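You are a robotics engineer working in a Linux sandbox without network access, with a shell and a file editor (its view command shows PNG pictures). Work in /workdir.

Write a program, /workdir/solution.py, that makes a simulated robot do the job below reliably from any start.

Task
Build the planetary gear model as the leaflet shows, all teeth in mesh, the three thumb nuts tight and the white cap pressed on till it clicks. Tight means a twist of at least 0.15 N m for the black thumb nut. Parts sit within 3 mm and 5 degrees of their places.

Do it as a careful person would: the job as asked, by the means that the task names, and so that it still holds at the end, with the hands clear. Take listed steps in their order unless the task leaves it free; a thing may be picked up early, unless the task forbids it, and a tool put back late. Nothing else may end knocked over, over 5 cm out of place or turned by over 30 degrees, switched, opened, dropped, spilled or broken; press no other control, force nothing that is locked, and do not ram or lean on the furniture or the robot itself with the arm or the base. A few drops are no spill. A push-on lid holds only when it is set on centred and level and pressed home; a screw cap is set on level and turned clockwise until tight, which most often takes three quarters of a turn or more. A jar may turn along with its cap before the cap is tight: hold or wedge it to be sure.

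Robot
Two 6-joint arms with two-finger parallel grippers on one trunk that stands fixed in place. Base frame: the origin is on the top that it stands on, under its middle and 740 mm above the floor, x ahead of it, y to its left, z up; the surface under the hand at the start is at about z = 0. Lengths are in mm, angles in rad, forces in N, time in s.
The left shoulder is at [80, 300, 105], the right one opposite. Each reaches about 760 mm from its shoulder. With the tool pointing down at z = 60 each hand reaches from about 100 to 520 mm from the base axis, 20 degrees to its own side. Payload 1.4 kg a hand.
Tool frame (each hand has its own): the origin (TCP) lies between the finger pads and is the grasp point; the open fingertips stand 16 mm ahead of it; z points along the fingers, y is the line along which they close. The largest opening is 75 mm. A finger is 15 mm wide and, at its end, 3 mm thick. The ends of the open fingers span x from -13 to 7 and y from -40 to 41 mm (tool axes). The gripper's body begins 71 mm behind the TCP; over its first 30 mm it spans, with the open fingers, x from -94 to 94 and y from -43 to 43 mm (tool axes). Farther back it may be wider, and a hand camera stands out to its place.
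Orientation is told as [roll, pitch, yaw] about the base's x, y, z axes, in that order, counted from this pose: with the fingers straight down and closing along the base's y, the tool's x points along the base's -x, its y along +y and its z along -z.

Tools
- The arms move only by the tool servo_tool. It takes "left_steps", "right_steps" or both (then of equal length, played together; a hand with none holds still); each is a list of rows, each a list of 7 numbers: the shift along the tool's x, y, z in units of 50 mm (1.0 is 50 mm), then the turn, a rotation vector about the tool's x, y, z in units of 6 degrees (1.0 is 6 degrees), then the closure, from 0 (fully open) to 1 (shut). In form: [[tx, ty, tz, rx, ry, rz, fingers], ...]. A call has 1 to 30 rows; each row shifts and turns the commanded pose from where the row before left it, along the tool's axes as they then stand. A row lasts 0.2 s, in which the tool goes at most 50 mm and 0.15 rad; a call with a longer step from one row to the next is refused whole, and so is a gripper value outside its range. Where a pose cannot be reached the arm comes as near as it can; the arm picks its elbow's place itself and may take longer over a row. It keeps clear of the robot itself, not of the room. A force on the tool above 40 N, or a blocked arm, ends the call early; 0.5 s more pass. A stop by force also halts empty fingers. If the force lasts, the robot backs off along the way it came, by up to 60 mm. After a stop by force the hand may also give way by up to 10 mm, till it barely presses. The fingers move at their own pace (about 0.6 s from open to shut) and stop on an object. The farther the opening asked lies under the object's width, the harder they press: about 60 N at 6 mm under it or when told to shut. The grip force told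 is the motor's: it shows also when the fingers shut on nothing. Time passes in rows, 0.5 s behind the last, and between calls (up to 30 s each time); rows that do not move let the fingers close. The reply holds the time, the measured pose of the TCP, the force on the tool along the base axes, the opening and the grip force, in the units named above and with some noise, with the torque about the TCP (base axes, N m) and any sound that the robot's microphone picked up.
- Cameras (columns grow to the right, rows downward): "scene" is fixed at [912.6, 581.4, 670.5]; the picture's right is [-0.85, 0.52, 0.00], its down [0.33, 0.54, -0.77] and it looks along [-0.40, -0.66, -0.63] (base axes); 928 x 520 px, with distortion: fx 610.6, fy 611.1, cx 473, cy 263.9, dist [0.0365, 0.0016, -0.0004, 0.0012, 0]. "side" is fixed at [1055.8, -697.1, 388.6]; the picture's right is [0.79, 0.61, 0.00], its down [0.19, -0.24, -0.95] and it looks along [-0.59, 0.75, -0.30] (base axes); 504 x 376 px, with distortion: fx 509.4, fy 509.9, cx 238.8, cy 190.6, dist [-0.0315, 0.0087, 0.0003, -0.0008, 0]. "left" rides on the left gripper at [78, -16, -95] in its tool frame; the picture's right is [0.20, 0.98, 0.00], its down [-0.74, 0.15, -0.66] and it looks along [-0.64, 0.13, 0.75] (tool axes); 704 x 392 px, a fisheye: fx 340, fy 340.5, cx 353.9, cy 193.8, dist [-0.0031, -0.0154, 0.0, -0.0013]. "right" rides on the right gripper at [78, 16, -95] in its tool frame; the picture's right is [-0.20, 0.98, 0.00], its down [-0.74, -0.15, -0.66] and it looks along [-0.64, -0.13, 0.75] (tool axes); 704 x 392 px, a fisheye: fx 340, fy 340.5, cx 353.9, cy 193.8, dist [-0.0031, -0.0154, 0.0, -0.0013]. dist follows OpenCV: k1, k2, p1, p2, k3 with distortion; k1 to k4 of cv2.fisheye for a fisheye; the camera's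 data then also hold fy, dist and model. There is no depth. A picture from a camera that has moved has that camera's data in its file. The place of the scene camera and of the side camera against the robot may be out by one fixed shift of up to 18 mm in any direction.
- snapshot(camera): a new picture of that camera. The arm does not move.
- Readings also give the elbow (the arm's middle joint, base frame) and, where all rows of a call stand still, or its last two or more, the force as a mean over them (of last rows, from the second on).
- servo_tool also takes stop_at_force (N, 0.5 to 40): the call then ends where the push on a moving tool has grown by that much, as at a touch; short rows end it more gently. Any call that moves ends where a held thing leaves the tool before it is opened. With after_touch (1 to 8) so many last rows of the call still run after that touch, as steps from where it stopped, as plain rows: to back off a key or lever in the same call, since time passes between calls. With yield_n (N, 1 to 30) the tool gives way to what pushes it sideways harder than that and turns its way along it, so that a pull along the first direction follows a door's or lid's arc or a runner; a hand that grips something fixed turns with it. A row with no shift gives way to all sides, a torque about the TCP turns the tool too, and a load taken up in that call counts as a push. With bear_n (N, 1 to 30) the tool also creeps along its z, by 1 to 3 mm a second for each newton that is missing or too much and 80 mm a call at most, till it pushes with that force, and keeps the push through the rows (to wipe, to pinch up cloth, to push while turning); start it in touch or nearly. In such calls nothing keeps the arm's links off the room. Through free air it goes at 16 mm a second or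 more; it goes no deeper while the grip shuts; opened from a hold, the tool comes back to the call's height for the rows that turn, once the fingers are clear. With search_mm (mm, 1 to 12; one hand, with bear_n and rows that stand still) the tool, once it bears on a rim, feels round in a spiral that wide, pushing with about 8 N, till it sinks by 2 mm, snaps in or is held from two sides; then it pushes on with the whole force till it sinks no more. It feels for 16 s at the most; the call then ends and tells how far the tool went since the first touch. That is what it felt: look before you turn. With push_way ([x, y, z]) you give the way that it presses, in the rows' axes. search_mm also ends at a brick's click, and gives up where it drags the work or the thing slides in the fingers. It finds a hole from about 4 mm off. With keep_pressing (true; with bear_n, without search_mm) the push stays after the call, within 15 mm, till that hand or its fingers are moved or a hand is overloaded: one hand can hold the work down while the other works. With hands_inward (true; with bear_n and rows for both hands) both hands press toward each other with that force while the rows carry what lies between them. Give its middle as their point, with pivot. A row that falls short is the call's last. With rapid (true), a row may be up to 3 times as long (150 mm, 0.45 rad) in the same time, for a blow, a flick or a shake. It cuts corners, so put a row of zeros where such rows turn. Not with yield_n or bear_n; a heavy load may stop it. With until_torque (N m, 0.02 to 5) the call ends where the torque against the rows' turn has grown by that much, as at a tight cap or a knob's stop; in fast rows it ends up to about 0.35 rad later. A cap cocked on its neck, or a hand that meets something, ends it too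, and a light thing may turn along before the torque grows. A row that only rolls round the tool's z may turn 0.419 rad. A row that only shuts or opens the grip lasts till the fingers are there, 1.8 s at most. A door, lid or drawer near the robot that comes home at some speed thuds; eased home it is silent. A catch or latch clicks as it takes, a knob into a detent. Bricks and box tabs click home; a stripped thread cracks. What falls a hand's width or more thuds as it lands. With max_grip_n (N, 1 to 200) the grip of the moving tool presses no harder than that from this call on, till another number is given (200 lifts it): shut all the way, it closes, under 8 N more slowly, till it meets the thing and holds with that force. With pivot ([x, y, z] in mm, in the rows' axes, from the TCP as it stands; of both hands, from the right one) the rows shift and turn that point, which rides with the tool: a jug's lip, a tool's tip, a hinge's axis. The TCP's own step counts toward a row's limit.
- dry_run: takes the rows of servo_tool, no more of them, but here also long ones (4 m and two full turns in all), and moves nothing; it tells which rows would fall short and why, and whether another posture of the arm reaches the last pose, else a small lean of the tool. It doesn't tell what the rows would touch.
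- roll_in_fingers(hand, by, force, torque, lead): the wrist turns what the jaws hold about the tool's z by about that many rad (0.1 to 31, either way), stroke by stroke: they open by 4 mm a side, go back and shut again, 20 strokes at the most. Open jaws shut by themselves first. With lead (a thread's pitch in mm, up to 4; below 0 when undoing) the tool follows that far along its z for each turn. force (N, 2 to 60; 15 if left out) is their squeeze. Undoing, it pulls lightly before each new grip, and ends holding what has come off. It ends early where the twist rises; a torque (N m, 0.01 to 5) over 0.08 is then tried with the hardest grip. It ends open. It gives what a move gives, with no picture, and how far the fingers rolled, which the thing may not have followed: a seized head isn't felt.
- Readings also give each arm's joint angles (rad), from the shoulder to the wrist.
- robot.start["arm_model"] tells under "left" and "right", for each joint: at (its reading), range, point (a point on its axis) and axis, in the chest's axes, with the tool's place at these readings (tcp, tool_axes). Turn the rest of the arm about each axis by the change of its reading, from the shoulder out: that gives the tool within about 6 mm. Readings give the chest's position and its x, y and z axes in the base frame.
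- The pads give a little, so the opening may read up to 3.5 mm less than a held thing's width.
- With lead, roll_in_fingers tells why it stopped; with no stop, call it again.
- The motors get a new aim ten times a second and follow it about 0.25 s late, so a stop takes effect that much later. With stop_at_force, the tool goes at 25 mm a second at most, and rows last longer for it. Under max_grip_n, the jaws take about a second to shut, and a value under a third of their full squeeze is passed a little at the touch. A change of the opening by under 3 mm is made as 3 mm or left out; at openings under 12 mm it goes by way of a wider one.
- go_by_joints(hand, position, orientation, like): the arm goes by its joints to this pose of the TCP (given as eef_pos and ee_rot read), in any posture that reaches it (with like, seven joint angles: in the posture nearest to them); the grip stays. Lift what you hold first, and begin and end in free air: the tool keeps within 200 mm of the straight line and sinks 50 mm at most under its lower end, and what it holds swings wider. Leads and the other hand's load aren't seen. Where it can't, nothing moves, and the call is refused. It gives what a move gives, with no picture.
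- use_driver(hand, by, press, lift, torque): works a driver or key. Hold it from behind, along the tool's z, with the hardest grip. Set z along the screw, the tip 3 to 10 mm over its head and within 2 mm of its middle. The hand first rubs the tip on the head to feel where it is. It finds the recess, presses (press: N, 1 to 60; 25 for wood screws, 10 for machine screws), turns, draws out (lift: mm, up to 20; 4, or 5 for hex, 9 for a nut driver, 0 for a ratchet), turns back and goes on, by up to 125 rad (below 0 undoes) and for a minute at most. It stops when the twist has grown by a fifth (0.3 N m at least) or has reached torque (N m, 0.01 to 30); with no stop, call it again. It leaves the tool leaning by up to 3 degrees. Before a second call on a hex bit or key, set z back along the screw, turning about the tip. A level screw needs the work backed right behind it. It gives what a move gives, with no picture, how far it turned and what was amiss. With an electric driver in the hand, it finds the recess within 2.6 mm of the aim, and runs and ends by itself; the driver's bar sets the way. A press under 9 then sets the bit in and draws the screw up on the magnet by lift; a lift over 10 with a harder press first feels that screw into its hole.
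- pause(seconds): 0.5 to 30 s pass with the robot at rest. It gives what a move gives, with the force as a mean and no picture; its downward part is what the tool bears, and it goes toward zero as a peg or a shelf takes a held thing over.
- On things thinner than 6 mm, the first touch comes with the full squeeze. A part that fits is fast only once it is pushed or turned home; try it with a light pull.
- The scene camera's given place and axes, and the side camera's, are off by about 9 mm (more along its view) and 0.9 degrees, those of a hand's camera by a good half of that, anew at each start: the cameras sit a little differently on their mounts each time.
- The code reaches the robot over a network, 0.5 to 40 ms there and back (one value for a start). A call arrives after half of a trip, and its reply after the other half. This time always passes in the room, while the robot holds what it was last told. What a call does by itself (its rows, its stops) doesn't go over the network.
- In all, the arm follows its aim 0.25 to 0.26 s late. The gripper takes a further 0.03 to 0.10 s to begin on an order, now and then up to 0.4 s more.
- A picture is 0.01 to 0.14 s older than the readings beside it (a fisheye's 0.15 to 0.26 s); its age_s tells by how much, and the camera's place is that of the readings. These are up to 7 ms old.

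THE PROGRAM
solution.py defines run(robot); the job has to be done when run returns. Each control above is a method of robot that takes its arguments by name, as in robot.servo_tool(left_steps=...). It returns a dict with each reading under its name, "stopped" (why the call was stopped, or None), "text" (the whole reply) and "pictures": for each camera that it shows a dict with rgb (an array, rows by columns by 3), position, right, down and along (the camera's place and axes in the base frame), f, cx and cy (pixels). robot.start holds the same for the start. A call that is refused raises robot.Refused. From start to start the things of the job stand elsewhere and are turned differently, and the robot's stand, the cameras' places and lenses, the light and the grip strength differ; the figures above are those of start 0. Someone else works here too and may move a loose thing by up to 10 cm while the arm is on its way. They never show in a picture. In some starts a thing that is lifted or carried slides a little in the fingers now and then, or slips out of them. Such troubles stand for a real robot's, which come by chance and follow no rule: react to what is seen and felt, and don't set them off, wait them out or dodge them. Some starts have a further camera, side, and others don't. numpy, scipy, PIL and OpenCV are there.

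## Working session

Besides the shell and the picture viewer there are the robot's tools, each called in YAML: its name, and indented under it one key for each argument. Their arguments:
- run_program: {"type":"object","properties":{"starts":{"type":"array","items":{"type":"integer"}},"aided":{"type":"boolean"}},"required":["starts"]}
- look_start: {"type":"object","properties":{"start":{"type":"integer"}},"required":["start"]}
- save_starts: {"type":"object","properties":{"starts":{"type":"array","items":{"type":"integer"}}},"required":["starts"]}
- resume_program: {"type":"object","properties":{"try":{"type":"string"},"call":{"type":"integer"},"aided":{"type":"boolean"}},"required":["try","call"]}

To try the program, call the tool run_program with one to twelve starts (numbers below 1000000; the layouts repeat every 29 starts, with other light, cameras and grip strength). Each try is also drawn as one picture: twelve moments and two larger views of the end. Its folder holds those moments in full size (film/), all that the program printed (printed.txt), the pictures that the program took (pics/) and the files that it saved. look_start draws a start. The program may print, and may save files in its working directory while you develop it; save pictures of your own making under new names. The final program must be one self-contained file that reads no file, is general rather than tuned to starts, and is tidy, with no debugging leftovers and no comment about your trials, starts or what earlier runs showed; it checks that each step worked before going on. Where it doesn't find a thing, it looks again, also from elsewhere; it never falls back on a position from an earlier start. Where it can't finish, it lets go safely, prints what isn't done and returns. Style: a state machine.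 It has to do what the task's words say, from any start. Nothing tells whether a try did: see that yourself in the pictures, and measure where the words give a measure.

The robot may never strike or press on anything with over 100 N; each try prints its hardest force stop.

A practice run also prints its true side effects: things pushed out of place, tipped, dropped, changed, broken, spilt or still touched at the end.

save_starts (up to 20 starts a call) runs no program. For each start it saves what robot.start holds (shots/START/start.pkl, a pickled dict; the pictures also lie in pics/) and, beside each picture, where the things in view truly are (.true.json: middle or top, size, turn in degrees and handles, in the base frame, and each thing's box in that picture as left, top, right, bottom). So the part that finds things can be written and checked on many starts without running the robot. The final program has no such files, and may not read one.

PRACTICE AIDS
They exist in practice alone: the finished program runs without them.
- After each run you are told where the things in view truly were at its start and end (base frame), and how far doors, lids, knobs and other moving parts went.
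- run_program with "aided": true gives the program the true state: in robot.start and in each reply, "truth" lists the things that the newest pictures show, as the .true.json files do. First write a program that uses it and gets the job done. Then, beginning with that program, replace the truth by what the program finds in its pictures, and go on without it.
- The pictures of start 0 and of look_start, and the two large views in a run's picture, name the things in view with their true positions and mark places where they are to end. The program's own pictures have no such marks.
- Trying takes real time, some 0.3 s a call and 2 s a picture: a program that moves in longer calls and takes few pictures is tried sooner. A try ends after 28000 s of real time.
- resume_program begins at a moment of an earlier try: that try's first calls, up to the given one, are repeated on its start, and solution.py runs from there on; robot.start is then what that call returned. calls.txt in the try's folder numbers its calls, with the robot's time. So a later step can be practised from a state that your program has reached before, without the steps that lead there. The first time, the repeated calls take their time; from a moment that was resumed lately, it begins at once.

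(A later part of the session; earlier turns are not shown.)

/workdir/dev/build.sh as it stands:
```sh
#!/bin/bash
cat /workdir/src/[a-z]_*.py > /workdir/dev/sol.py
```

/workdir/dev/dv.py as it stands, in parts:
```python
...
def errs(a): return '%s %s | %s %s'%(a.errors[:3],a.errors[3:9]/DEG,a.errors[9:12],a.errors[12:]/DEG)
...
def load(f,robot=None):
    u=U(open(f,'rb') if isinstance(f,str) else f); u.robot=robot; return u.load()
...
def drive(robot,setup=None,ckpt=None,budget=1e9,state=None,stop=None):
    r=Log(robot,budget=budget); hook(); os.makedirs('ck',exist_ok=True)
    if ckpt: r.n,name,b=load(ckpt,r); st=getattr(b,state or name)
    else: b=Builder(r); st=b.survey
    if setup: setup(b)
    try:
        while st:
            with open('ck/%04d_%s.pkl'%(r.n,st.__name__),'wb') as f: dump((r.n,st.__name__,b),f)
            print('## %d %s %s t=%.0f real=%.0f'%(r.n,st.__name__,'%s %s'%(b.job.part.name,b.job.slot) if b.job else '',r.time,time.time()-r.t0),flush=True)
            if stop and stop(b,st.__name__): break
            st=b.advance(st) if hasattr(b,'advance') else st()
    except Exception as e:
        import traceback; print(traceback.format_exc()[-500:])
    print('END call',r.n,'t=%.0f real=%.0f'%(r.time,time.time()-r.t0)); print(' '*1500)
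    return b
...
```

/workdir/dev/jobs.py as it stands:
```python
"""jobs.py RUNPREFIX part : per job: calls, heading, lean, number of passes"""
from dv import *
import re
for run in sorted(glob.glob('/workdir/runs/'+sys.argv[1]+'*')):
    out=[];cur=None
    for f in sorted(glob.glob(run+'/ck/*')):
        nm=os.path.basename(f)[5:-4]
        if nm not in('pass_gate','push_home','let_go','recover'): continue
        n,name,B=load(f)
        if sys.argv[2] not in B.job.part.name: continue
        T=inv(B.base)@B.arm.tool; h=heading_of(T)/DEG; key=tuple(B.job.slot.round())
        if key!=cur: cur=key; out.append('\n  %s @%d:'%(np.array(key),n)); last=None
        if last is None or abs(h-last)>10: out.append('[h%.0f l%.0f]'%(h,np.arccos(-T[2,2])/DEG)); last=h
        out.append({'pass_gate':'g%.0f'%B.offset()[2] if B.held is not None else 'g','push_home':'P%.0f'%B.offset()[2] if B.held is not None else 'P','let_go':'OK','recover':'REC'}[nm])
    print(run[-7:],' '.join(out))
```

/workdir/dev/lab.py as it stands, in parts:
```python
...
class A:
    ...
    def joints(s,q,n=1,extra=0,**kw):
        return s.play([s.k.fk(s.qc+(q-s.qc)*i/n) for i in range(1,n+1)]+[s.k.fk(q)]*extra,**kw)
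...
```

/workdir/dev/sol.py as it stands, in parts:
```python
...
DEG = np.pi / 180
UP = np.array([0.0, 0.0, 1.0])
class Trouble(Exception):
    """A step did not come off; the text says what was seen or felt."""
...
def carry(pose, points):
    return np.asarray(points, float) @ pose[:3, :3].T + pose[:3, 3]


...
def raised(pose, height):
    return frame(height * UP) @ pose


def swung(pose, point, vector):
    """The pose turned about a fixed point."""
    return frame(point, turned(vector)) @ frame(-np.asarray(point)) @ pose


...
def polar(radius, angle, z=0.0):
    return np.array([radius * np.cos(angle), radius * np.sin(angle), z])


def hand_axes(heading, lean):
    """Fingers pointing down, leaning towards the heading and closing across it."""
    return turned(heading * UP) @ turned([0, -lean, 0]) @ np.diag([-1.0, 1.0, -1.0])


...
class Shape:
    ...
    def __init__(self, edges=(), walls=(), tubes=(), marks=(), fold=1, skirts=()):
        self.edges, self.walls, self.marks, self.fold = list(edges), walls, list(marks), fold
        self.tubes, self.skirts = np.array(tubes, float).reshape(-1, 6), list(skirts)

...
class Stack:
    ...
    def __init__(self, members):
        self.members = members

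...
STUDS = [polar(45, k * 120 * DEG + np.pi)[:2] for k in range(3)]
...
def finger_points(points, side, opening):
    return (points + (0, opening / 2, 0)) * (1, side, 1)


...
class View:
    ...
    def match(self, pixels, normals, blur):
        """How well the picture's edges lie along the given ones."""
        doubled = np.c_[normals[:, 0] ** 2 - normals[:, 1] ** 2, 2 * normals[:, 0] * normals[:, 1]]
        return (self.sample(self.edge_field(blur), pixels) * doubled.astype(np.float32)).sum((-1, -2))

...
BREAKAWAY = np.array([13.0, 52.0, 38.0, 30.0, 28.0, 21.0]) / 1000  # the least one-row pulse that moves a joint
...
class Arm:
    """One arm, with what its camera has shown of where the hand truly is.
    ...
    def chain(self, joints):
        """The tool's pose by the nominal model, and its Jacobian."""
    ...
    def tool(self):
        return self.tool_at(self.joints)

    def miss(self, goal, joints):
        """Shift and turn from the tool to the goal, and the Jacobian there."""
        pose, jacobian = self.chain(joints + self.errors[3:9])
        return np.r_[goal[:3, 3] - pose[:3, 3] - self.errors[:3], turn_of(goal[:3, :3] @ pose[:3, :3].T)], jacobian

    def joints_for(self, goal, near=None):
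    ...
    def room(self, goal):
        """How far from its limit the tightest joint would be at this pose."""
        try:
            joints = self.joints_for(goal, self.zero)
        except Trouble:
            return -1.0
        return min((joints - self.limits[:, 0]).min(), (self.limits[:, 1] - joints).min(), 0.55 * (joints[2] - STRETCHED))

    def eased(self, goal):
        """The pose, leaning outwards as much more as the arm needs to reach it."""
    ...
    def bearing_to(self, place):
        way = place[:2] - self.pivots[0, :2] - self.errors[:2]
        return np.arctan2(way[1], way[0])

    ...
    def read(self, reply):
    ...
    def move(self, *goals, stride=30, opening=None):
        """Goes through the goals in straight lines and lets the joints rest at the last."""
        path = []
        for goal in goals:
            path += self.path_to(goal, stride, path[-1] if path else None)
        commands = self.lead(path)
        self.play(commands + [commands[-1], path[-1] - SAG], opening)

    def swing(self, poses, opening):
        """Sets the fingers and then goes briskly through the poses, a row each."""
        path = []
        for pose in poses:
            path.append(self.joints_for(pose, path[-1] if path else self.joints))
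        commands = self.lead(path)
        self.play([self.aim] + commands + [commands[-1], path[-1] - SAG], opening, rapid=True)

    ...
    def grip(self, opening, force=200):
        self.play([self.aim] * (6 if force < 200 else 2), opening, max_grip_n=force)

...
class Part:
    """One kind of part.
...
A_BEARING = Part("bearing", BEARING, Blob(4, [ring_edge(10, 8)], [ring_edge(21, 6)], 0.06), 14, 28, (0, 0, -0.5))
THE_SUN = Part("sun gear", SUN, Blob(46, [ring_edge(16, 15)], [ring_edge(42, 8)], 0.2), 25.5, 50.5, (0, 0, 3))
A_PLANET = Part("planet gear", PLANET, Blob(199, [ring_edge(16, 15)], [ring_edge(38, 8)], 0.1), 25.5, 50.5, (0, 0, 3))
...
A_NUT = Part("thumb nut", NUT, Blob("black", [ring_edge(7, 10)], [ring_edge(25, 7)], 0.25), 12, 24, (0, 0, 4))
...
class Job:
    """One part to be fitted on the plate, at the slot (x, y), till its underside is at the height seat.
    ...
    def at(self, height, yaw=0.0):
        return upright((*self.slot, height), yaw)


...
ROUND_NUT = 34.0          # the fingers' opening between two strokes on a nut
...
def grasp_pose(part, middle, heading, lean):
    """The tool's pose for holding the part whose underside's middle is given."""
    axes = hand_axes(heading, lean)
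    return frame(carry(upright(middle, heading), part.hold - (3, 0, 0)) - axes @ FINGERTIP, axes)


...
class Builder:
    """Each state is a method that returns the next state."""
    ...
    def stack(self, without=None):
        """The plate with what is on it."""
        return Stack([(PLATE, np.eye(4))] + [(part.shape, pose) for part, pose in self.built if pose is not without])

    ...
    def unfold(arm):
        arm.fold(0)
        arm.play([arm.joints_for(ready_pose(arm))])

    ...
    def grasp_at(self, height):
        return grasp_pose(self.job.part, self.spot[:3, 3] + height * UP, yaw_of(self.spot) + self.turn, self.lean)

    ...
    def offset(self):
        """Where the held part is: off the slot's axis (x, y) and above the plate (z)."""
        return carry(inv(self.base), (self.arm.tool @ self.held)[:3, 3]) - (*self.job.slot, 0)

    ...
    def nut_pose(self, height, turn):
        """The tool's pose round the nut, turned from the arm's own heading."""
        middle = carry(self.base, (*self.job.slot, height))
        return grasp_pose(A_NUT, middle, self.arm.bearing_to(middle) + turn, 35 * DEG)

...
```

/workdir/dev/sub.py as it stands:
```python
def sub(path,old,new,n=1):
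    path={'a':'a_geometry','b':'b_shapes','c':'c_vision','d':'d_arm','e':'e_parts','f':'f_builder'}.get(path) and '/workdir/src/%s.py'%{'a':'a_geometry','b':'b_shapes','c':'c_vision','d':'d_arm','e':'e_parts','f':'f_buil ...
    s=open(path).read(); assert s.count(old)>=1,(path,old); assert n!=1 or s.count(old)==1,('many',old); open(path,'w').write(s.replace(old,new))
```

```bash
cd /workdir/dev; cat > r_.py <<'E'
from dv import *
for run in ('022_start16','022_start17','022_start20','022_start21'):
    f=sorted(glob.glob('/workdir/runs/%s/ck/*_carry_part.pkl'%run))[6]
    n,name,B=load(f); a=B.arms[0]
    print(run,B.job.part.name,a.side,errs(a)[:80])
    for k,hs in ((0,(0,6,12,24)),(1,(96,108,120,132,-36,-48,-60,-72)),(2,(36,48,60,72))):
        top=carry(B.plate,(*STUDS[k],45))
        o=[]
        for h in hs:
            r=[a.room(grasp_pose(A_PLANET,top,h*DEG,l*DEG)) for l in range(20,45)]
            ok=[l for l,x in zip(range(20,45),r) if x>0.14]; ok2=[l for l,x in zip(range(20,45),r) if x>0.05]
            o.append('%d:%s(%s)'%(h,ok[0] if ok else '-',ok2[0] if ok2 else '-'))
        print('   stud',k,'bearing %.0f'%(a.bearing_to(top)/DEG),' '.join(o))
E
python3 r_.py | cut -c1-200; python3 jobs.py 022 planet | cut -c1-200
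```

```text
022_start16 planet gear right [-12.39  12.75   0.38] [-0.19  0.66 -0.54  3.89  0.65 -1.93] | [-0.01 -2.92 -1.4
   stud 0 bearing 39 0:20(20) 6:20(20) 12:20(20) 24:20(20)
   stud 1 bearing 30 96:23(20) 108:42(22) 120:-(-) 132:-(-) -36:23(20) -48:-(22) -60:-(-) -72:-(-)
   stud 2 bearing 38 36:24(22) 48:24(22) 60:25(23) 72:27(24)
022_start17 planet gear right [  8.01 -12.07   2.6 ] [ 0.11  1.13 -0.94  0.85 -1.91 -3.2 ] | [ 3.97 -1.21  4.8
   stud 0 bearing 39 0:20(20) 6:20(20) 12:20(20) 24:20(20)
   stud 1 bearing 30 96:28(21) 108:-(35) 120:-(-) 132:-(-) -36:29(21) -48:-(39) -60:-(-) -72:-(-)
   stud 2 bearing 38 36:26(24) 48:26(24) 60:27(25) 72:29(26)
022_start20 planet gear right [-20.86   7.9    1.05] [-0.59  0.46 -1.14 -4.39 -1.02 -3.1 ] | [-0.66 -2.45  2.1
   stud 0 bearing 36 0:20(20) 6:20(20) 12:20(20) 24:20(20)
   stud 1 bearing 28 96:43(35) 108:-(-) 120:-(-) 132:-(-) -36:37(31) -48:-(-) -60:-(-) -72:-(-)
   stud 2 bearing 35 36:30(27) 48:30(28) 60:32(29) 72:34(31)
022_start21 planet gear right [-37.52   1.87   0.77] [ 0.16  0.85 -1.63 -0.81  0.43 -1.59] | [-0.07  0.93  1.7
   stud 0 bearing 37 0:20(20) 6:20(20) 12:20(20) 24:20(20)
   stud 1 bearing 29 96:34(26) 108:-(-) 120:-(-) 132:-(-) -36:32(25) -48:-(-) -60:-(-) -72:-(-)
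   stud 2 bearing 36 36:27(25) 48:28(25) 60:29(26) 72:31(28)
start16 
  [ 22. -39.] @370: [h79 l23] g44 g25 g16 g13 g13 g16 g17 g13 g13 g15 REC [h98 l24] g45 g24 g14 P3 OK 
  [23. 39.] @582: [h26 l24] g44 g24 P9 OK 
  [-45.   0.] @653: [h36 l20] g44 g24 P9 OK
start17 
  [ 22. -39.] @444: [h-23 l31] g45 g23 g12 P4 OK 
  [23. 39.] @520: [h25 l27] g45 g23 P6 OK 
  [-45.   0.] @578: [h34 l19] g44 g23 g24 g15 g16 [h46 l19] g17 g14 g12 g15 g17 g17 g15 g17 g16 REC [h34 l19] g44 g23 g25 [h52 l17] g23 g16 g14 g13 g13 g13 g16 g13 g13 REC [h34 l21] g45 g24 P9 OK
start18 
  [ 22. -39.] @416: [h-19 l29] g44 g24 P7 REC [h-36 l30] P1 OK 
  [23. 39.] @533: [h27 l23] g38 P5 OK 
  [-45.   0.] @575: [h41 l20] g45 g22 g22 g25 P3 OK
start19 
  [ 22. -39.] @413: [h-25 l30] g38 g14 P3 OK 
  [23. 39.] @496: [h31 l25] g38 g24 g16 P3 OK 
  [-45.   0.] @636: [h28 l19] g43 g22 P5 OK
start20 
  [ 22. -39.] @433: [h-21 l42] g46 g24 g25 g22 g17 g16 P5 OK 
  [23. 39.] @593: [h39 l29] g46 g26 P6 OK 
  [-45.   0.] @649: [h33 l19] g46 g23 g23 [h45 l19] g23 g22 g24 g16 P9 REC [h29 l19] P3 OK
start21 
  [ 22. -39.] @378: [h-21 l34] g46 g23 P9 REC [h-33 l35] P3 OK 
  [23. 39.] @584: [h27 l24] g14 P3 OK 
  [-45.   0.] @680: [h33 l15] g44 g13 P4 OK
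start22 
  [ 22. -39.] @400: [h79 l29] g43 g27 P9 OK 
  [23. 39.] @445: [h30 l25] g44 g24 P9 OK 
  [-45.   0.] @501: [h36 l19] g45 g23 P7 REC P3 OK
start23 
  [ 22. -39.] @422: [h-23 l28] g46 g15 P3 OK 
  [23. 39.] @507: [h32 l24] g45 g10 P4 OK 
  [-45.   0.] @574: [h28 l19] g45 g25 g13 P3 REC P3 OK
```

```bash
cd /workdir/dev; cat > r_.py <<'E'
from dv import *
def clear(delta,lean,outside=True,hold=(0,0,3)):
    part=Part('p',None,None,25.5,50.5,hold)
    T=grasp_pose(part,np.zeros(3),0,lean*DEG)
    sun=polar(45,delta*DEG+(0 if outside else np.pi))
    c=np.array([(-64.08,0,-50),(-6.31,0,14.22),(5.5,0,16),(6.4,0,-50),(-64,22,-50),(-6.3,2,14.2),(6,2,15.8),(6.4,22,-50)])
    P=np.vstack([np.linspace(c[a],c[b],200) for a,b in((0,1),(1,2),(2,3),(4,5),(5,6),(6,7))])
    P=np.vstack([carry(T,finger_points(P,s,50.5)) for s in(1,-1)])
    r=np.hypot(*(P[:,:2]-sun[:2]).T); R=np.where(P[:,2]<17,25.5,np.where(P[:,2]<38,8.4,np.where(P[:,2]<52,7.5,np.where(P[:,2]<60,4,-99))))
    return (r-R).min()
for out in(True,False):
  for lean in(20,25,30,35,40):
    print('outside' if out else 'inside',lean,' '.join('%d:%.1f'%(d,clear(d,lean,out)) for d in range(12,46,4)))
for run in ('022_start16','022_start17','022_start20','022_start21'):
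    f=sorted(glob.glob('/workdir/runs/%s/ck/*_carry_part.pkl'%run))[6]
    n,name,B=load(f); a=B.arms[0]
    top=carry(B.plate,(*STUDS[1],25))
    for l in(25,30,35,40):
        print(run,l,' '.join('%d:%.2f'%(h,a.room(grasp_pose(A_PLANET,top,h*DEG,l*DEG))) for h in range(84,116,6)),a.joints_for(grasp_pose(A_PLANET,top,90*DEG,l*DEG),a.zero))
print(a.limits.T)
E
python3 r_.py | cut -c1-200
```

```text
outside 20 12:12.8 16:11.0 20:9.1 24:7.2 28:5.4 32:3.6 36:1.8 40:-0.1 44:-2.1
outside 25 12:14.3 16:12.5 20:10.7 24:8.8 28:7.0 32:5.2 36:3.4 40:1.5 44:-0.5
outside 30 12:15.6 16:13.8 20:12.0 24:10.2 28:8.4 32:6.6 36:4.8 40:2.9 44:1.0
outside 35 12:16.8 16:15.0 20:13.3 24:11.5 28:9.7 32:7.9 36:6.1 40:4.3 44:2.3
outside 40 12:18.0 16:16.3 20:14.5 24:12.7 28:10.9 32:9.2 36:7.4 40:5.5 44:3.6
inside 20 12:13.6 16:11.8 20:9.9 24:8.1 28:6.2 32:4.4 36:2.6 40:0.4 44:-1.8
inside 25 12:12.4 16:10.5 20:8.6 24:6.8 28:4.9 32:3.1 36:1.3 40:-1.0 44:-3.2
inside 30 12:10.9 16:9.0 20:6.8 24:4.0 28:1.0 32:-2.1 36:-2.9 40:-3.1 44:-4.8
inside 35 12:9.3 16:6.3 20:3.2 24:0.0 28:-3.1 32:-6.1 36:-6.3 40:-4.3 44:-6.6
inside 40 12:7.7 16:5.3 20:2.4 24:-0.6 28:-3.4 32:-6.1 36:-6.3 40:-6.2 44:-8.6
022_start16 25 84:0.29 90:0.26 96:0.22 102:0.18 108:0.14 114:0.09 [ 0.46  0.71  1.09  1.07  1.17 -1.04]
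022_start16 30 84:0.35 90:0.31 96:0.26 102:0.22 108:0.16 114:0.09 [ 0.43  0.66  1.18  0.99  1.09 -1.05]
022_start16 35 84:0.40 90:0.35 96:0.30 102:0.24 108:0.18 114:0.09 [ 0.4   0.63  1.26  0.92  1.   -1.07]
022_start16 40 84:0.45 90:0.39 96:0.34 102:0.27 108:0.19 114:0.09 [ 0.37  0.6   1.34  0.85  0.91 -1.08]
022_start17 25 84:0.24 90:0.21 96:0.17 102:0.13 108:0.07 114:0.00 [ 0.46  0.76  1.    1.16  1.22 -1.01]
022_start17 30 84:0.31 90:0.27 96:0.22 102:0.16 108:0.10 114:0.01 [ 0.43  0.71  1.1   1.07  1.13 -1.02]
022_start17 35 84:0.36 90:0.32 96:0.26 102:0.20 108:0.12 114:0.01 [ 0.4   0.67  1.2   0.99  1.05 -1.04]
022_start17 40 84:0.42 90:0.36 96:0.30 102:0.22 108:0.13 114:-0.01 [ 0.37  0.64  1.28  0.92  0.96 -1.05]
022_start20 25 84:0.12 90:0.07 96:0.00 102:-0.11 108:-1.00 114:-1.00 [ 0.43  0.92  0.74  1.38  1.19 -1.05]
022_start20 30 84:0.20 90:0.14 96:0.07 102:-0.03 108:-1.00 114:-1.00 [ 0.4   0.85  0.88  1.29  1.11 -1.07]
022_start20 35 84:0.26 90:0.20 96:0.13 102:0.03 108:-1.00 114:-1.00 [ 0.37  0.8   0.99  1.2   1.02 -1.08]
022_start20 40 84:0.32 90:0.25 96:0.17 102:0.06 108:-0.21 114:-1.00 [ 0.34  0.76  1.08  1.12  0.94 -1.09]
022_start21 25 84:0.20 90:0.16 96:0.11 102:0.06 108:-0.02 114:-1.00 [ 0.44  0.82  0.91  1.24  1.17 -1.06]
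022_start21 30 84:0.27 90:0.22 96:0.17 102:0.10 108:0.02 114:-0.21 [ 0.41  0.76  1.02  1.15  1.09 -1.08]
022_start21 35 84:0.33 90:0.27 96:0.21 102:0.14 108:0.04 114:-1.00 [ 0.38  0.72  1.12  1.07  1.   -1.09]
022_start21 40 84:0.38 90:0.32 96:0.25 102:0.17 108:0.06 114:-1.00 [ 0.35  0.69  1.2   1.    0.91 -1.1 ]
[[-2.58 -1.54  0.03 -1.54  0.03 -2.06]
 [ 3.02  2.06  3.05  1.54  3.11  2.06]]
```

```bash
cd /workdir; cat > /tmp/w.py <<'E'
import re,glob,collections,numpy as np
W=collections.defaultdict(list)
for f in sorted(glob.glob('/workdir/runs/02[0-2]*/printed.txt')):
    for l in open(f):
        m=re.match(r'## (\d+) (\w+) ?([a-z ]*?) ?(\[|t=)',l)
        if m: st,part=m.group(2),m.group(3)
        m=re.match(r'\s+=> \d+ off .* w (\S+)',l)
        if m: W[part].append(float(m.group(1)))
for p,v in W.items(): print(p,len(v),np.quantile(v,[0,.02,.1,.5,.9,.98,1]).round(1))
E
python3 /tmp/w.py; cat runs/022_*/printed.txt | grep -i 'stop\|left the' | sed 's/\[[0-9]*\]//; s/[0-9.]\+/N/g' | sort | uniq -c | sort -rn | head -20 | cut -c1-260
```

```text
carrier 496 [12.7 12.7 12.7 12.7 12.9 13.  13. ]
thumb nut 136 [21.6 21.8 22.  22.6 22.8 23.2 23.2]
bearing 285 [26.2 26.4 26.5 26.6 26.8 26.9 26.9]
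sun gear 59 [49.  49.  49.2 49.3 49.4 49.4 49.4]
hand wheel 38 [52.4 52.4 52.4 52.4 52.8 52.8 52.8]
white cap 38 [18.4 18.4 18.4 18.7 18.9 19.  19. ]
planet gear 421 [49.  49.  49.  49.2 49.4 49.6 49.6]
ring gear 102 [11.9 11.9 12.  12.2 12.6 12.6 12.6]
     28    stopped in row N (left hand): the torque grew by the amount asked; the commanded pose is now the measured one
      8    stopped in row N (right hand): the arm was blocked (hand on something outside); the commanded pose is now the measured one
      3    stopped in row N (left hand): the held thing left the tool; the commanded pose is now the measured one
      2 run_nut_down: the left arm was stopped: stopped in row N (left hand): the held thing left the tool; the commanded pose is now the measured one
      2    stopped in row N (right hand): the arm was blocked; the commanded pose is now the measured one
      1 carry_part: the left arm was stopped: stopped in row N (left hand): the held thing left the tool; the commanded pose is now the measured one
      1    stopped in row N (right hand): the force on the tool passed its limit at N N (the readings are from after the stop); the commanded pose is now the measured one
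      1    stopped in row N (left hand): the arm was blocked; the commanded pose is now the measured one
```

```bash
cd /workdir/dev; cat > /tmp/ed.py <<'E'
import sys; sys.path.insert(0,'/workdir/dev')
from sub import sub
# 1 desync
sub('d','''    def __init__(self, robot, side):
        self.robot, self.side = robot, side
''','''    def __init__(self, robot, side):
        self.robot, self.side, self.partner = robot, side, None
''')
sub('d','''        self.read(robot.start)
        self.aim, self.command = self.joints, self.chain(self.joints)[0]
        self.closure''','''        self.start_from(robot.start)
        self.closure''')
sub('d','''    def play(self, path, opening=None, **options):''','''    def start_from(self, reply):
        """Takes the measured pose for the commanded one, as the robot does for both arms at any stop."""
        self.read(reply)
        self.aim, self.command, self.adrift = self.joints, self.chain(self.joints)[0], True

    def anchor(self):
        """Rows are relative, and a stop leaves the command known only roughly: this gives it anew, in free air."""
        angles = Rotation.from_matrix(self.command[:3, :3] @ hand_axes(0, 0)).as_euler("xyz")
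        try:
            reply = self.robot.go_by_joints(hand=self.side, position=self.command[:3, 3].tolist(),
                                            orientation=angles.tolist(), like=np.insert(self.aim, 2, 0).tolist())
        except self.robot.Refused as refusal:
            print(f"the {self.side} arm is not anchored yet: {refusal}")
            return
        self.adrift, self.breakaway = False, (self.breakaway + BREAKAWAY) / 2
        self.heed(reply)

    def heed(self, reply):
        if reply["stopped"]:
            self.start_from(reply)
            self.partner.start_from(reply)
            raise Trouble(f"the {self.side} arm was stopped: {reply['stopped']}")
        self.read(reply)

    def play(self, path, opening=None, **options):''')
sub('d','''            reply = self.robot.servo_tool(**{f"{self.side}_steps": rows}, **options)
            self.read(reply)
            if reply["stopped"]:
                self.aim, self.command = self.joints, self.chain(self.joints)[0]
                raise Trouble(f"the {self.side} arm was stopped: {reply['stopped']}")
''','''            self.heed(self.robot.servo_tool(**{f"{self.side}_steps": rows}, **options))
''')
sub('d','''        """Goes up to the height, across, and down to the goal."""
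''','''        """Goes up to the height, across, and down to the goal."""
        if self.adrift:
            self.move(self.eased(raised(self.tool, max(0, height - self.tool[2, 3]))), opening=opening)
            self.anchor()
''')
sub('d','''        """Draws the arm in and swings it about its base."""
''','''        """Draws the arm in and swings it about its base."""
        if self.adrift:
            self.anchor()
''')
sub('f','''        self.practised = []  ''','''        self.arms[0].partner, self.arms[1].partner = self.arms[::-1]
        self.practised = []  ''')
# 7
sub('d','BREAKAWAY = np.array([13.0, 52.0, 38.0, 30.0, 28.0, 21.0])','BREAKAWAY = np.array([17.0, 51.0, 38.0, 29.0, 27.0, 21.0])')
# 4
sub('d','''        for slack in (1, 25):
''','''        for slack, least in ((1, 0.55), (25, 0.55 if len(stack.members) < 8 else 0.45)):
''')
sub('d','if fit.support > 0.55 and fit.count > 50:','if fit.support > least and fit.count > 50:')
# 2
sub('e','''np.arctan2(at[1], at[0]) + np.r_[-30:31:6, 150:211:6] * DEG) for at in (STUDS[1], STUDS[2], STUDS[0])],''',
'''np.arctan2(at[1], at[0]) + clear_of_sun) for at in (STUDS[1], STUDS[2], STUDS[0])],''')
sub('e','''    return [
        [Job(A_BEARING, centre''','''    clear_of_sun = np.r_[0, 180 + np.outer(np.arange(0, 31, 6), (1, -1)).ravel()] * DEG
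    return [
        [Job(A_BEARING, centre''')
sub('e','''The hand's heading at the slot is free, or one of headings (in the plate's frame).''','''The hand's heading at the slot is free, or one of headings (in the plate's frame, the best first).''')
sub('f','''        """The hand's heading at the slot: of those that the job allows, the nearest to the arm's own."""''',
'''        """The hand's heading at the slot: the job's best that is near the arm's own, or else the nearest."""''')
sub('f','return bearing + turns[np.abs(turns).argmin()]','return bearing + turns[np.maximum(np.abs(turns), 30 * DEG).argmin()]')
sub('f','''product((0.14, 0.05), np.arange(20, 45) * DEG):''','''product((0.14, 0.05), np.arange(33 if job.part is A_PLANET else 20, 45) * DEG):''')
# 3
sub('f','''            elif self.offset()[2] < seat + 1:
''','''            elif self.offset()[2] < seat + (1.9 if job.part in (THE_SUN, A_PLANET) and force > 20 else 1.2):
''')
# 6
sub('e','''np.array(hold, float), squeeze, rest
''','''np.array(hold, float), squeeze, rest

    def fills(self, opening):
        """Whether fingers that have shut to this opening hold the part squarely."""
        return -3.6 < opening - self.width < 1
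''')
sub('f','if abs(arm.opening + 1 - part.width) < 4:','if part.fills(arm.opening):')
sub('f','if abs(arm.opening + 1 - A_NUT.width) > 4:','if not A_NUT.fills(arm.opening):')
sub('f','and abs(arm.opening + 1 - job.part.width) < 4:','and job.part.fills(arm.opening):')
sub('f','''        self.held = inv(arm.tool) @ self.spot
        self.engaged =''','''        if norm(arm.miss(self.grasp_at(0), arm.joints)[0][:3]) > 4:
            raise Trouble(f"the fingers do not get round the {part.name}")
        self.held = inv(arm.tool) @ self.spot
        self.engaged =''')
# 5
sub('f','''            arm.swing([swung(start, middle, -2 * half * share * UP) for share in shares], A_NUT.width - 2)
''','''            try:
                arm.swing([swung(start, middle, -2 * half * share * UP) for share in shares], A_NUT.width - 2)
            except Trouble as stop:
                if "left the tool" not in str(stop):    # which is how a slip of the light grip is told
                    raise
''')
E
python3 /tmp/ed.py; sh build.sh; python3 -c "import sol"; grep -n "turn = \|, turn = " sol.py | head; sed -n '/def run_nut_down/,/return self.tighten_nut/p' sol.py
```

```text
494:        turn = inv(fit.pose) @ self.best_turn(shape, fit.pose, others)
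1003:        self.spot = self.turn = self.lean = None    # where the part lies; the hand's turn and lean on it
1466:        trim, turn = np.zeros(3), 0.0
1483:            height, turn = height - PITCH * half / np.pi, -half
    def run_nut_down(self):
        """Spins the nut down in brisk strokes, with a grip so light that it slips rather than strains the stud."""
        arm, job = self.arm, self.job
        height = min(self.offset()[2], job.seat + THREAD)
        half = max((half for half in np.arange(10, 39, 2) * DEG
                    if min(arm.room(self.nut_pose(height, turn)) for turn in (half, -half)) > 0.1), default=10 * DEG)
        shares = np.linspace(0, 1, int(2 * half / 0.24) + 2)[1:]
        arm.grip(ROUND_NUT)
        arm.move(self.nut_pose(height, 0), stride=10)
        trim, turn = np.zeros(3), 0.0
        while height > job.seat + 0.2:
            start, middle = self.nut_pose(height, half), carry(self.base, (*job.slot, height))
            arm.swing([frame(share * trim) @ self.nut_pose(height, turn + share * (half - turn)) for share in shares],
                      ROUND_NUT)
            miss = arm.miss(start, arm.joints)[0][:3]
            trim += 0.6 * miss
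            if norm(miss) > 3:
                arm.settle(start, 2, (-2, 2), 2 * DEG, 4 * DEG, FINGERTIP)
                miss = arm.miss(start, arm.joints)[0][:3]
            across = start[:3, 1]
            start = frame(across * (across @ miss) - miss) @ start
            try:
                arm.swing([swung(start, middle, -2 * half * share * UP) for share in shares], A_NUT.width - 2)
            except Trouble as stop:
                if "left the tool" not in str(stop):    # which is how a slip of the light grip is told
                    raise
            height, turn = height - PITCH * half / np.pi, -half
        return self.tighten_nut
```

```bash
cd /workdir/dev; cat > /tmp/ed.py <<'E'
import sys; sys.path.insert(0,'/workdir/dev')
from sub import sub
sub('d','''        angles = Rotation.from_matrix(self.command''','''        if not self.adrift:
            return
        angles = Rotation.from_matrix(self.command''')
sub('d','''        if self.adrift:
            self.anchor()
        self.play([np.r_[self.aim[0]''','''        self.anchor()
        self.play([np.r_[self.aim[0]''')
sub('f','''                    raise
            height, turn''','''                    raise
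                arm.grip(ROUND_NUT)
                arm.anchor()
            height, turn''')
sub('f','''            arm.grip(ROUND_NUT)
            arm.move(self.nut_pose(job.seat, half), stride=20)''','''            arm.grip(ROUND_NUT)
            arm.anchor()
            arm.move(self.nut_pose(job.seat, half), stride=20)''')
sub('f','''            if arm.joints[1] < 0:
                self.unfold(arm)
''','''            arm.anchor()
            if arm.joints[1] < 0:
                self.unfold(arm)
''')
E
python3 /tmp/ed.py; sh build.sh; python3 -c "import sol"; ls ../runs/022_start16/ck | grep -i "nut\|let_go" | tail -16 | tr '\n' ' '; tail -3 ../runs/022_start16/calls.txt | cut -c1-200; grep -n "ckpt\|resume" -r /workdir/dev/*.py | grep -v "^/workdir/dev/dv.py" | head -5 | cut -c1-200
```

```text
0556_let_go.pkl 0624_let_go.pkl 0675_let_go.pkl 0733_let_go.pkl 0811_let_go.pkl 0858_run_nut_down.pkl 0922_tighten_nut.pkl 0941_let_go.pkl 0997_run_nut_down.pkl 1061_tighten_nut.pkl 1087_let_go.pkl 1129_run_nut_down.pkl 1194_tighten_nut.pkl 1232_let_go.pkl 1296_let_go.pkl 1342_let_go.pkl 1364 1866.5 s servo_tool
1365 1866.5 s snapshot
1366 1869.1 s servo_tool
```

```bash
cd /workdir; cat > solution.py <<'E'
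import sys; sys.path.insert(0,'/workdir/dev')
from dv import *
def run(robot):
    an=Arm.anchor
    def a2(a):
        if not a.adrift: return
        q=a.joints.copy(); t=a.robot.time; an(a); print('   anchor',a.side,a.adrift,(a.joints-q)*1e3,'dt %.1f'%(a.robot.time-t))
    Arm.anchor=a2
    rel=Builder.release
    def r2(b):
        a=b.arm; a.grip(b.job.part.width+10); a.adrift=True; a.anchor(); rel(b)
    Builder.release=r2
    drive(robot,budget=900,stop=lambda b,s: len(b.built)>=1)
E
```

```text
(no output)
```

run_program:
  starts: [1]
  aided: true

```text
start 1: the program ran to its end; ended at 142 s after 105 calls; force stops 0; side effects: none; picture: runs/024_start1/film.png
truly, at the start (base frame, mm): sealed bearing middle [555.0, 125.0, 13.0], turned 90.0 degrees; sealed bearing middle [555.0, -240.0, 13.0], turned 90.0 degrees; sealed bearing middle [555.0, -300.0, 13.0], turned 90.0 degrees; sealed bearing middle [555.0, -360.0, 13.0], turned 90.0 degrees; sun gear middle [375.0, 135.0, 39.0], turned 90.0 degrees; planet gear middle [370.0, -170.0, 18.0], turned 90.0 degrees; planet gear middle [455.0, -170.0, 18.0], turned 90.0 degrees; planet gear middle [540.0, -170.0, 18.0], turned 90.0 degrees; ring gear middle [415.0, -312.0, 19.0], turned 90.0 degrees; planet carrier middle [394.0, 275.0, 20.0], turned 90.0 degrees; hand wheel middle [470.0, 140.0, 16.0], turned 90.0 degrees; black thumb nut middle [555.0, 195.0, 16.0], turned 90.0 degrees; black thumb nut middle [555.0, 255.0, 16.0], turned 90.0 degrees; black thumb nut middle [555.0, 315.0, 16.0], turned 90.0 degrees; shaft cap middle [495.0, 235.0, 16.0], turned 90.0 degrees; gear model base middle [460.0, -20.0, 34.0], turned 90.0 degrees
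truly, at the end (base frame, mm): sealed bearing middle [555.0, 125.0, 13.0], turned 90.0 degrees; sealed bearing middle [415.0, -20.0, 24.0], turned 120.0 degrees; sealed bearing middle [555.0, -300.0, 13.0], turned 90.0 degrees; sealed bearing middle [555.0, -360.0, 13.0], turned 90.0 degrees; sun gear middle [375.0, 135.0, 39.0], turned 90.0 degrees; planet gear middle [370.0, -170.0, 18.0], turned 90.0 degrees; planet gear middle [455.0, -170.0, 18.0], turned 90.0 degrees; planet gear middle [540.0, -170.0, 18.0], turned 90.0 degrees; ring gear middle [415.0, -312.0, 19.0], turned 90.0 degrees; planet carrier middle [394.0, 275.0, 20.0], turned 90.0 degrees; hand wheel middle [470.0, 140.0, 16.0], turned 90.0 degrees; black thumb nut middle [555.0, 195.0, 16.0], turned 90.0 degrees; black thumb nut middle [555.0, 255.0, 16.0], turned 90.0 degrees; black thumb nut middle [555.0, 315.0, 16.0], turned 90.0 degrees; shaft cap middle [495.0, 235.0, 16.0], turned 90.0 degrees; gear model base middle [460.0, -20.0, 34.0], turned 90.0 degrees
-0.82 -0.39 19.66] tip [1.5  1.42] yaw 0.3 F [-2.8 -1.5 -1.6] w 26.6 TRUE [ 0. -0.] z 17.6 yaw 120.0 tilt 1 base [460. -20.  34.]
## 94 line_up bearing [-45.   0.] t=130 real=183
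## 94 push_home bearing [-45.   0.] t=130 real=183
    #99 STACK 0.86/295 [452.11 -36.56  18.77] d[-0.28  0.35  0.37] [ 0.15 -0.18  0.01]
    #99 BEARING 0.87/110 [407.03 -36.25  21.07] d[0.43 0.   0.67] [-0.14  0.06  0.  ]
   => 99 off [-0.27 -0.14  2.47] tip [0.06 0.41] yaw 0.3 F [ 0.8  1.  -0.5] w 26.6 TRUE [ 0. -0.] z 1.6 yaw 120.0 tilt 0 base [460. -20.  34.]
## 99 let_go bearing [-45.   0.] t=137 real=212
   anchor right False [ 0.23 -0.01  0.02  0.03 -0.09  0.02] dt 0.7
    #105 STACK 0.86/314 [452.3  -36.47  18.97] d[-0.09  0.43  0.57] [ 0.11 -0.15  0.02]
   => 105 released TRUE [ 0. -0.] z 1.6 yaw 120.0 tilt 0 base [460. -20.  34.]
    #105 BEARING 0.88/150 [406.81 -36.44  21.6 ] d[-0.59 -0.    1.09] [-0.24  0.08 -0.  ]
## 105 choose_job bearing [-45.   0.] t=142 real=220
END call 105 t=142 real=220
```

```bash
cd /workdir; grep -n "anchor" runs/024_start1/printed.txt | cut -c1-200; cat >> dev/dv.py <<'E'
def hook2():
    an=Arm.anchor
    def a2(a):
        if not a.adrift: return
        q=a.joints.copy(); t=a.robot.time; an(a); print('   anchor',a.side,a.adrift,(a.joints-q)*1e3,'dt %.1f'%(a.robot.time-t))
    Arm.anchor=a2
    gr=Arm.grip
    def g2(a,o,*x):
        gr(a,o,*x)
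        if o==0: print('    # grip',a.opening,a.squeeze)
    Arm.grip=g2
E
sed -i 's/r=Log(robot,budget=budget); hook();/r=Log(robot,budget=budget); hook(); hook2();/' dev/dv.py
cat > solution.py <<'E'
import sys; sys.path.insert(0,'/workdir/dev')
from dv import *
def run(robot):
    drive(robot,budget=6500)
E
cp dev/sol.py dev/sol_025.py
```

```text
11:   anchor right False [-0.06  0.06 -0.13 -0.18 -1.97 -0.01] dt 1.7
16:   anchor left False [ 0.54 -0.08 -0.36 -0.3  -0.27  0.07] dt 0.7
66:   anchor right False [ 0.23 -0.01  0.02  0.03 -0.09  0.02] dt 0.7
```

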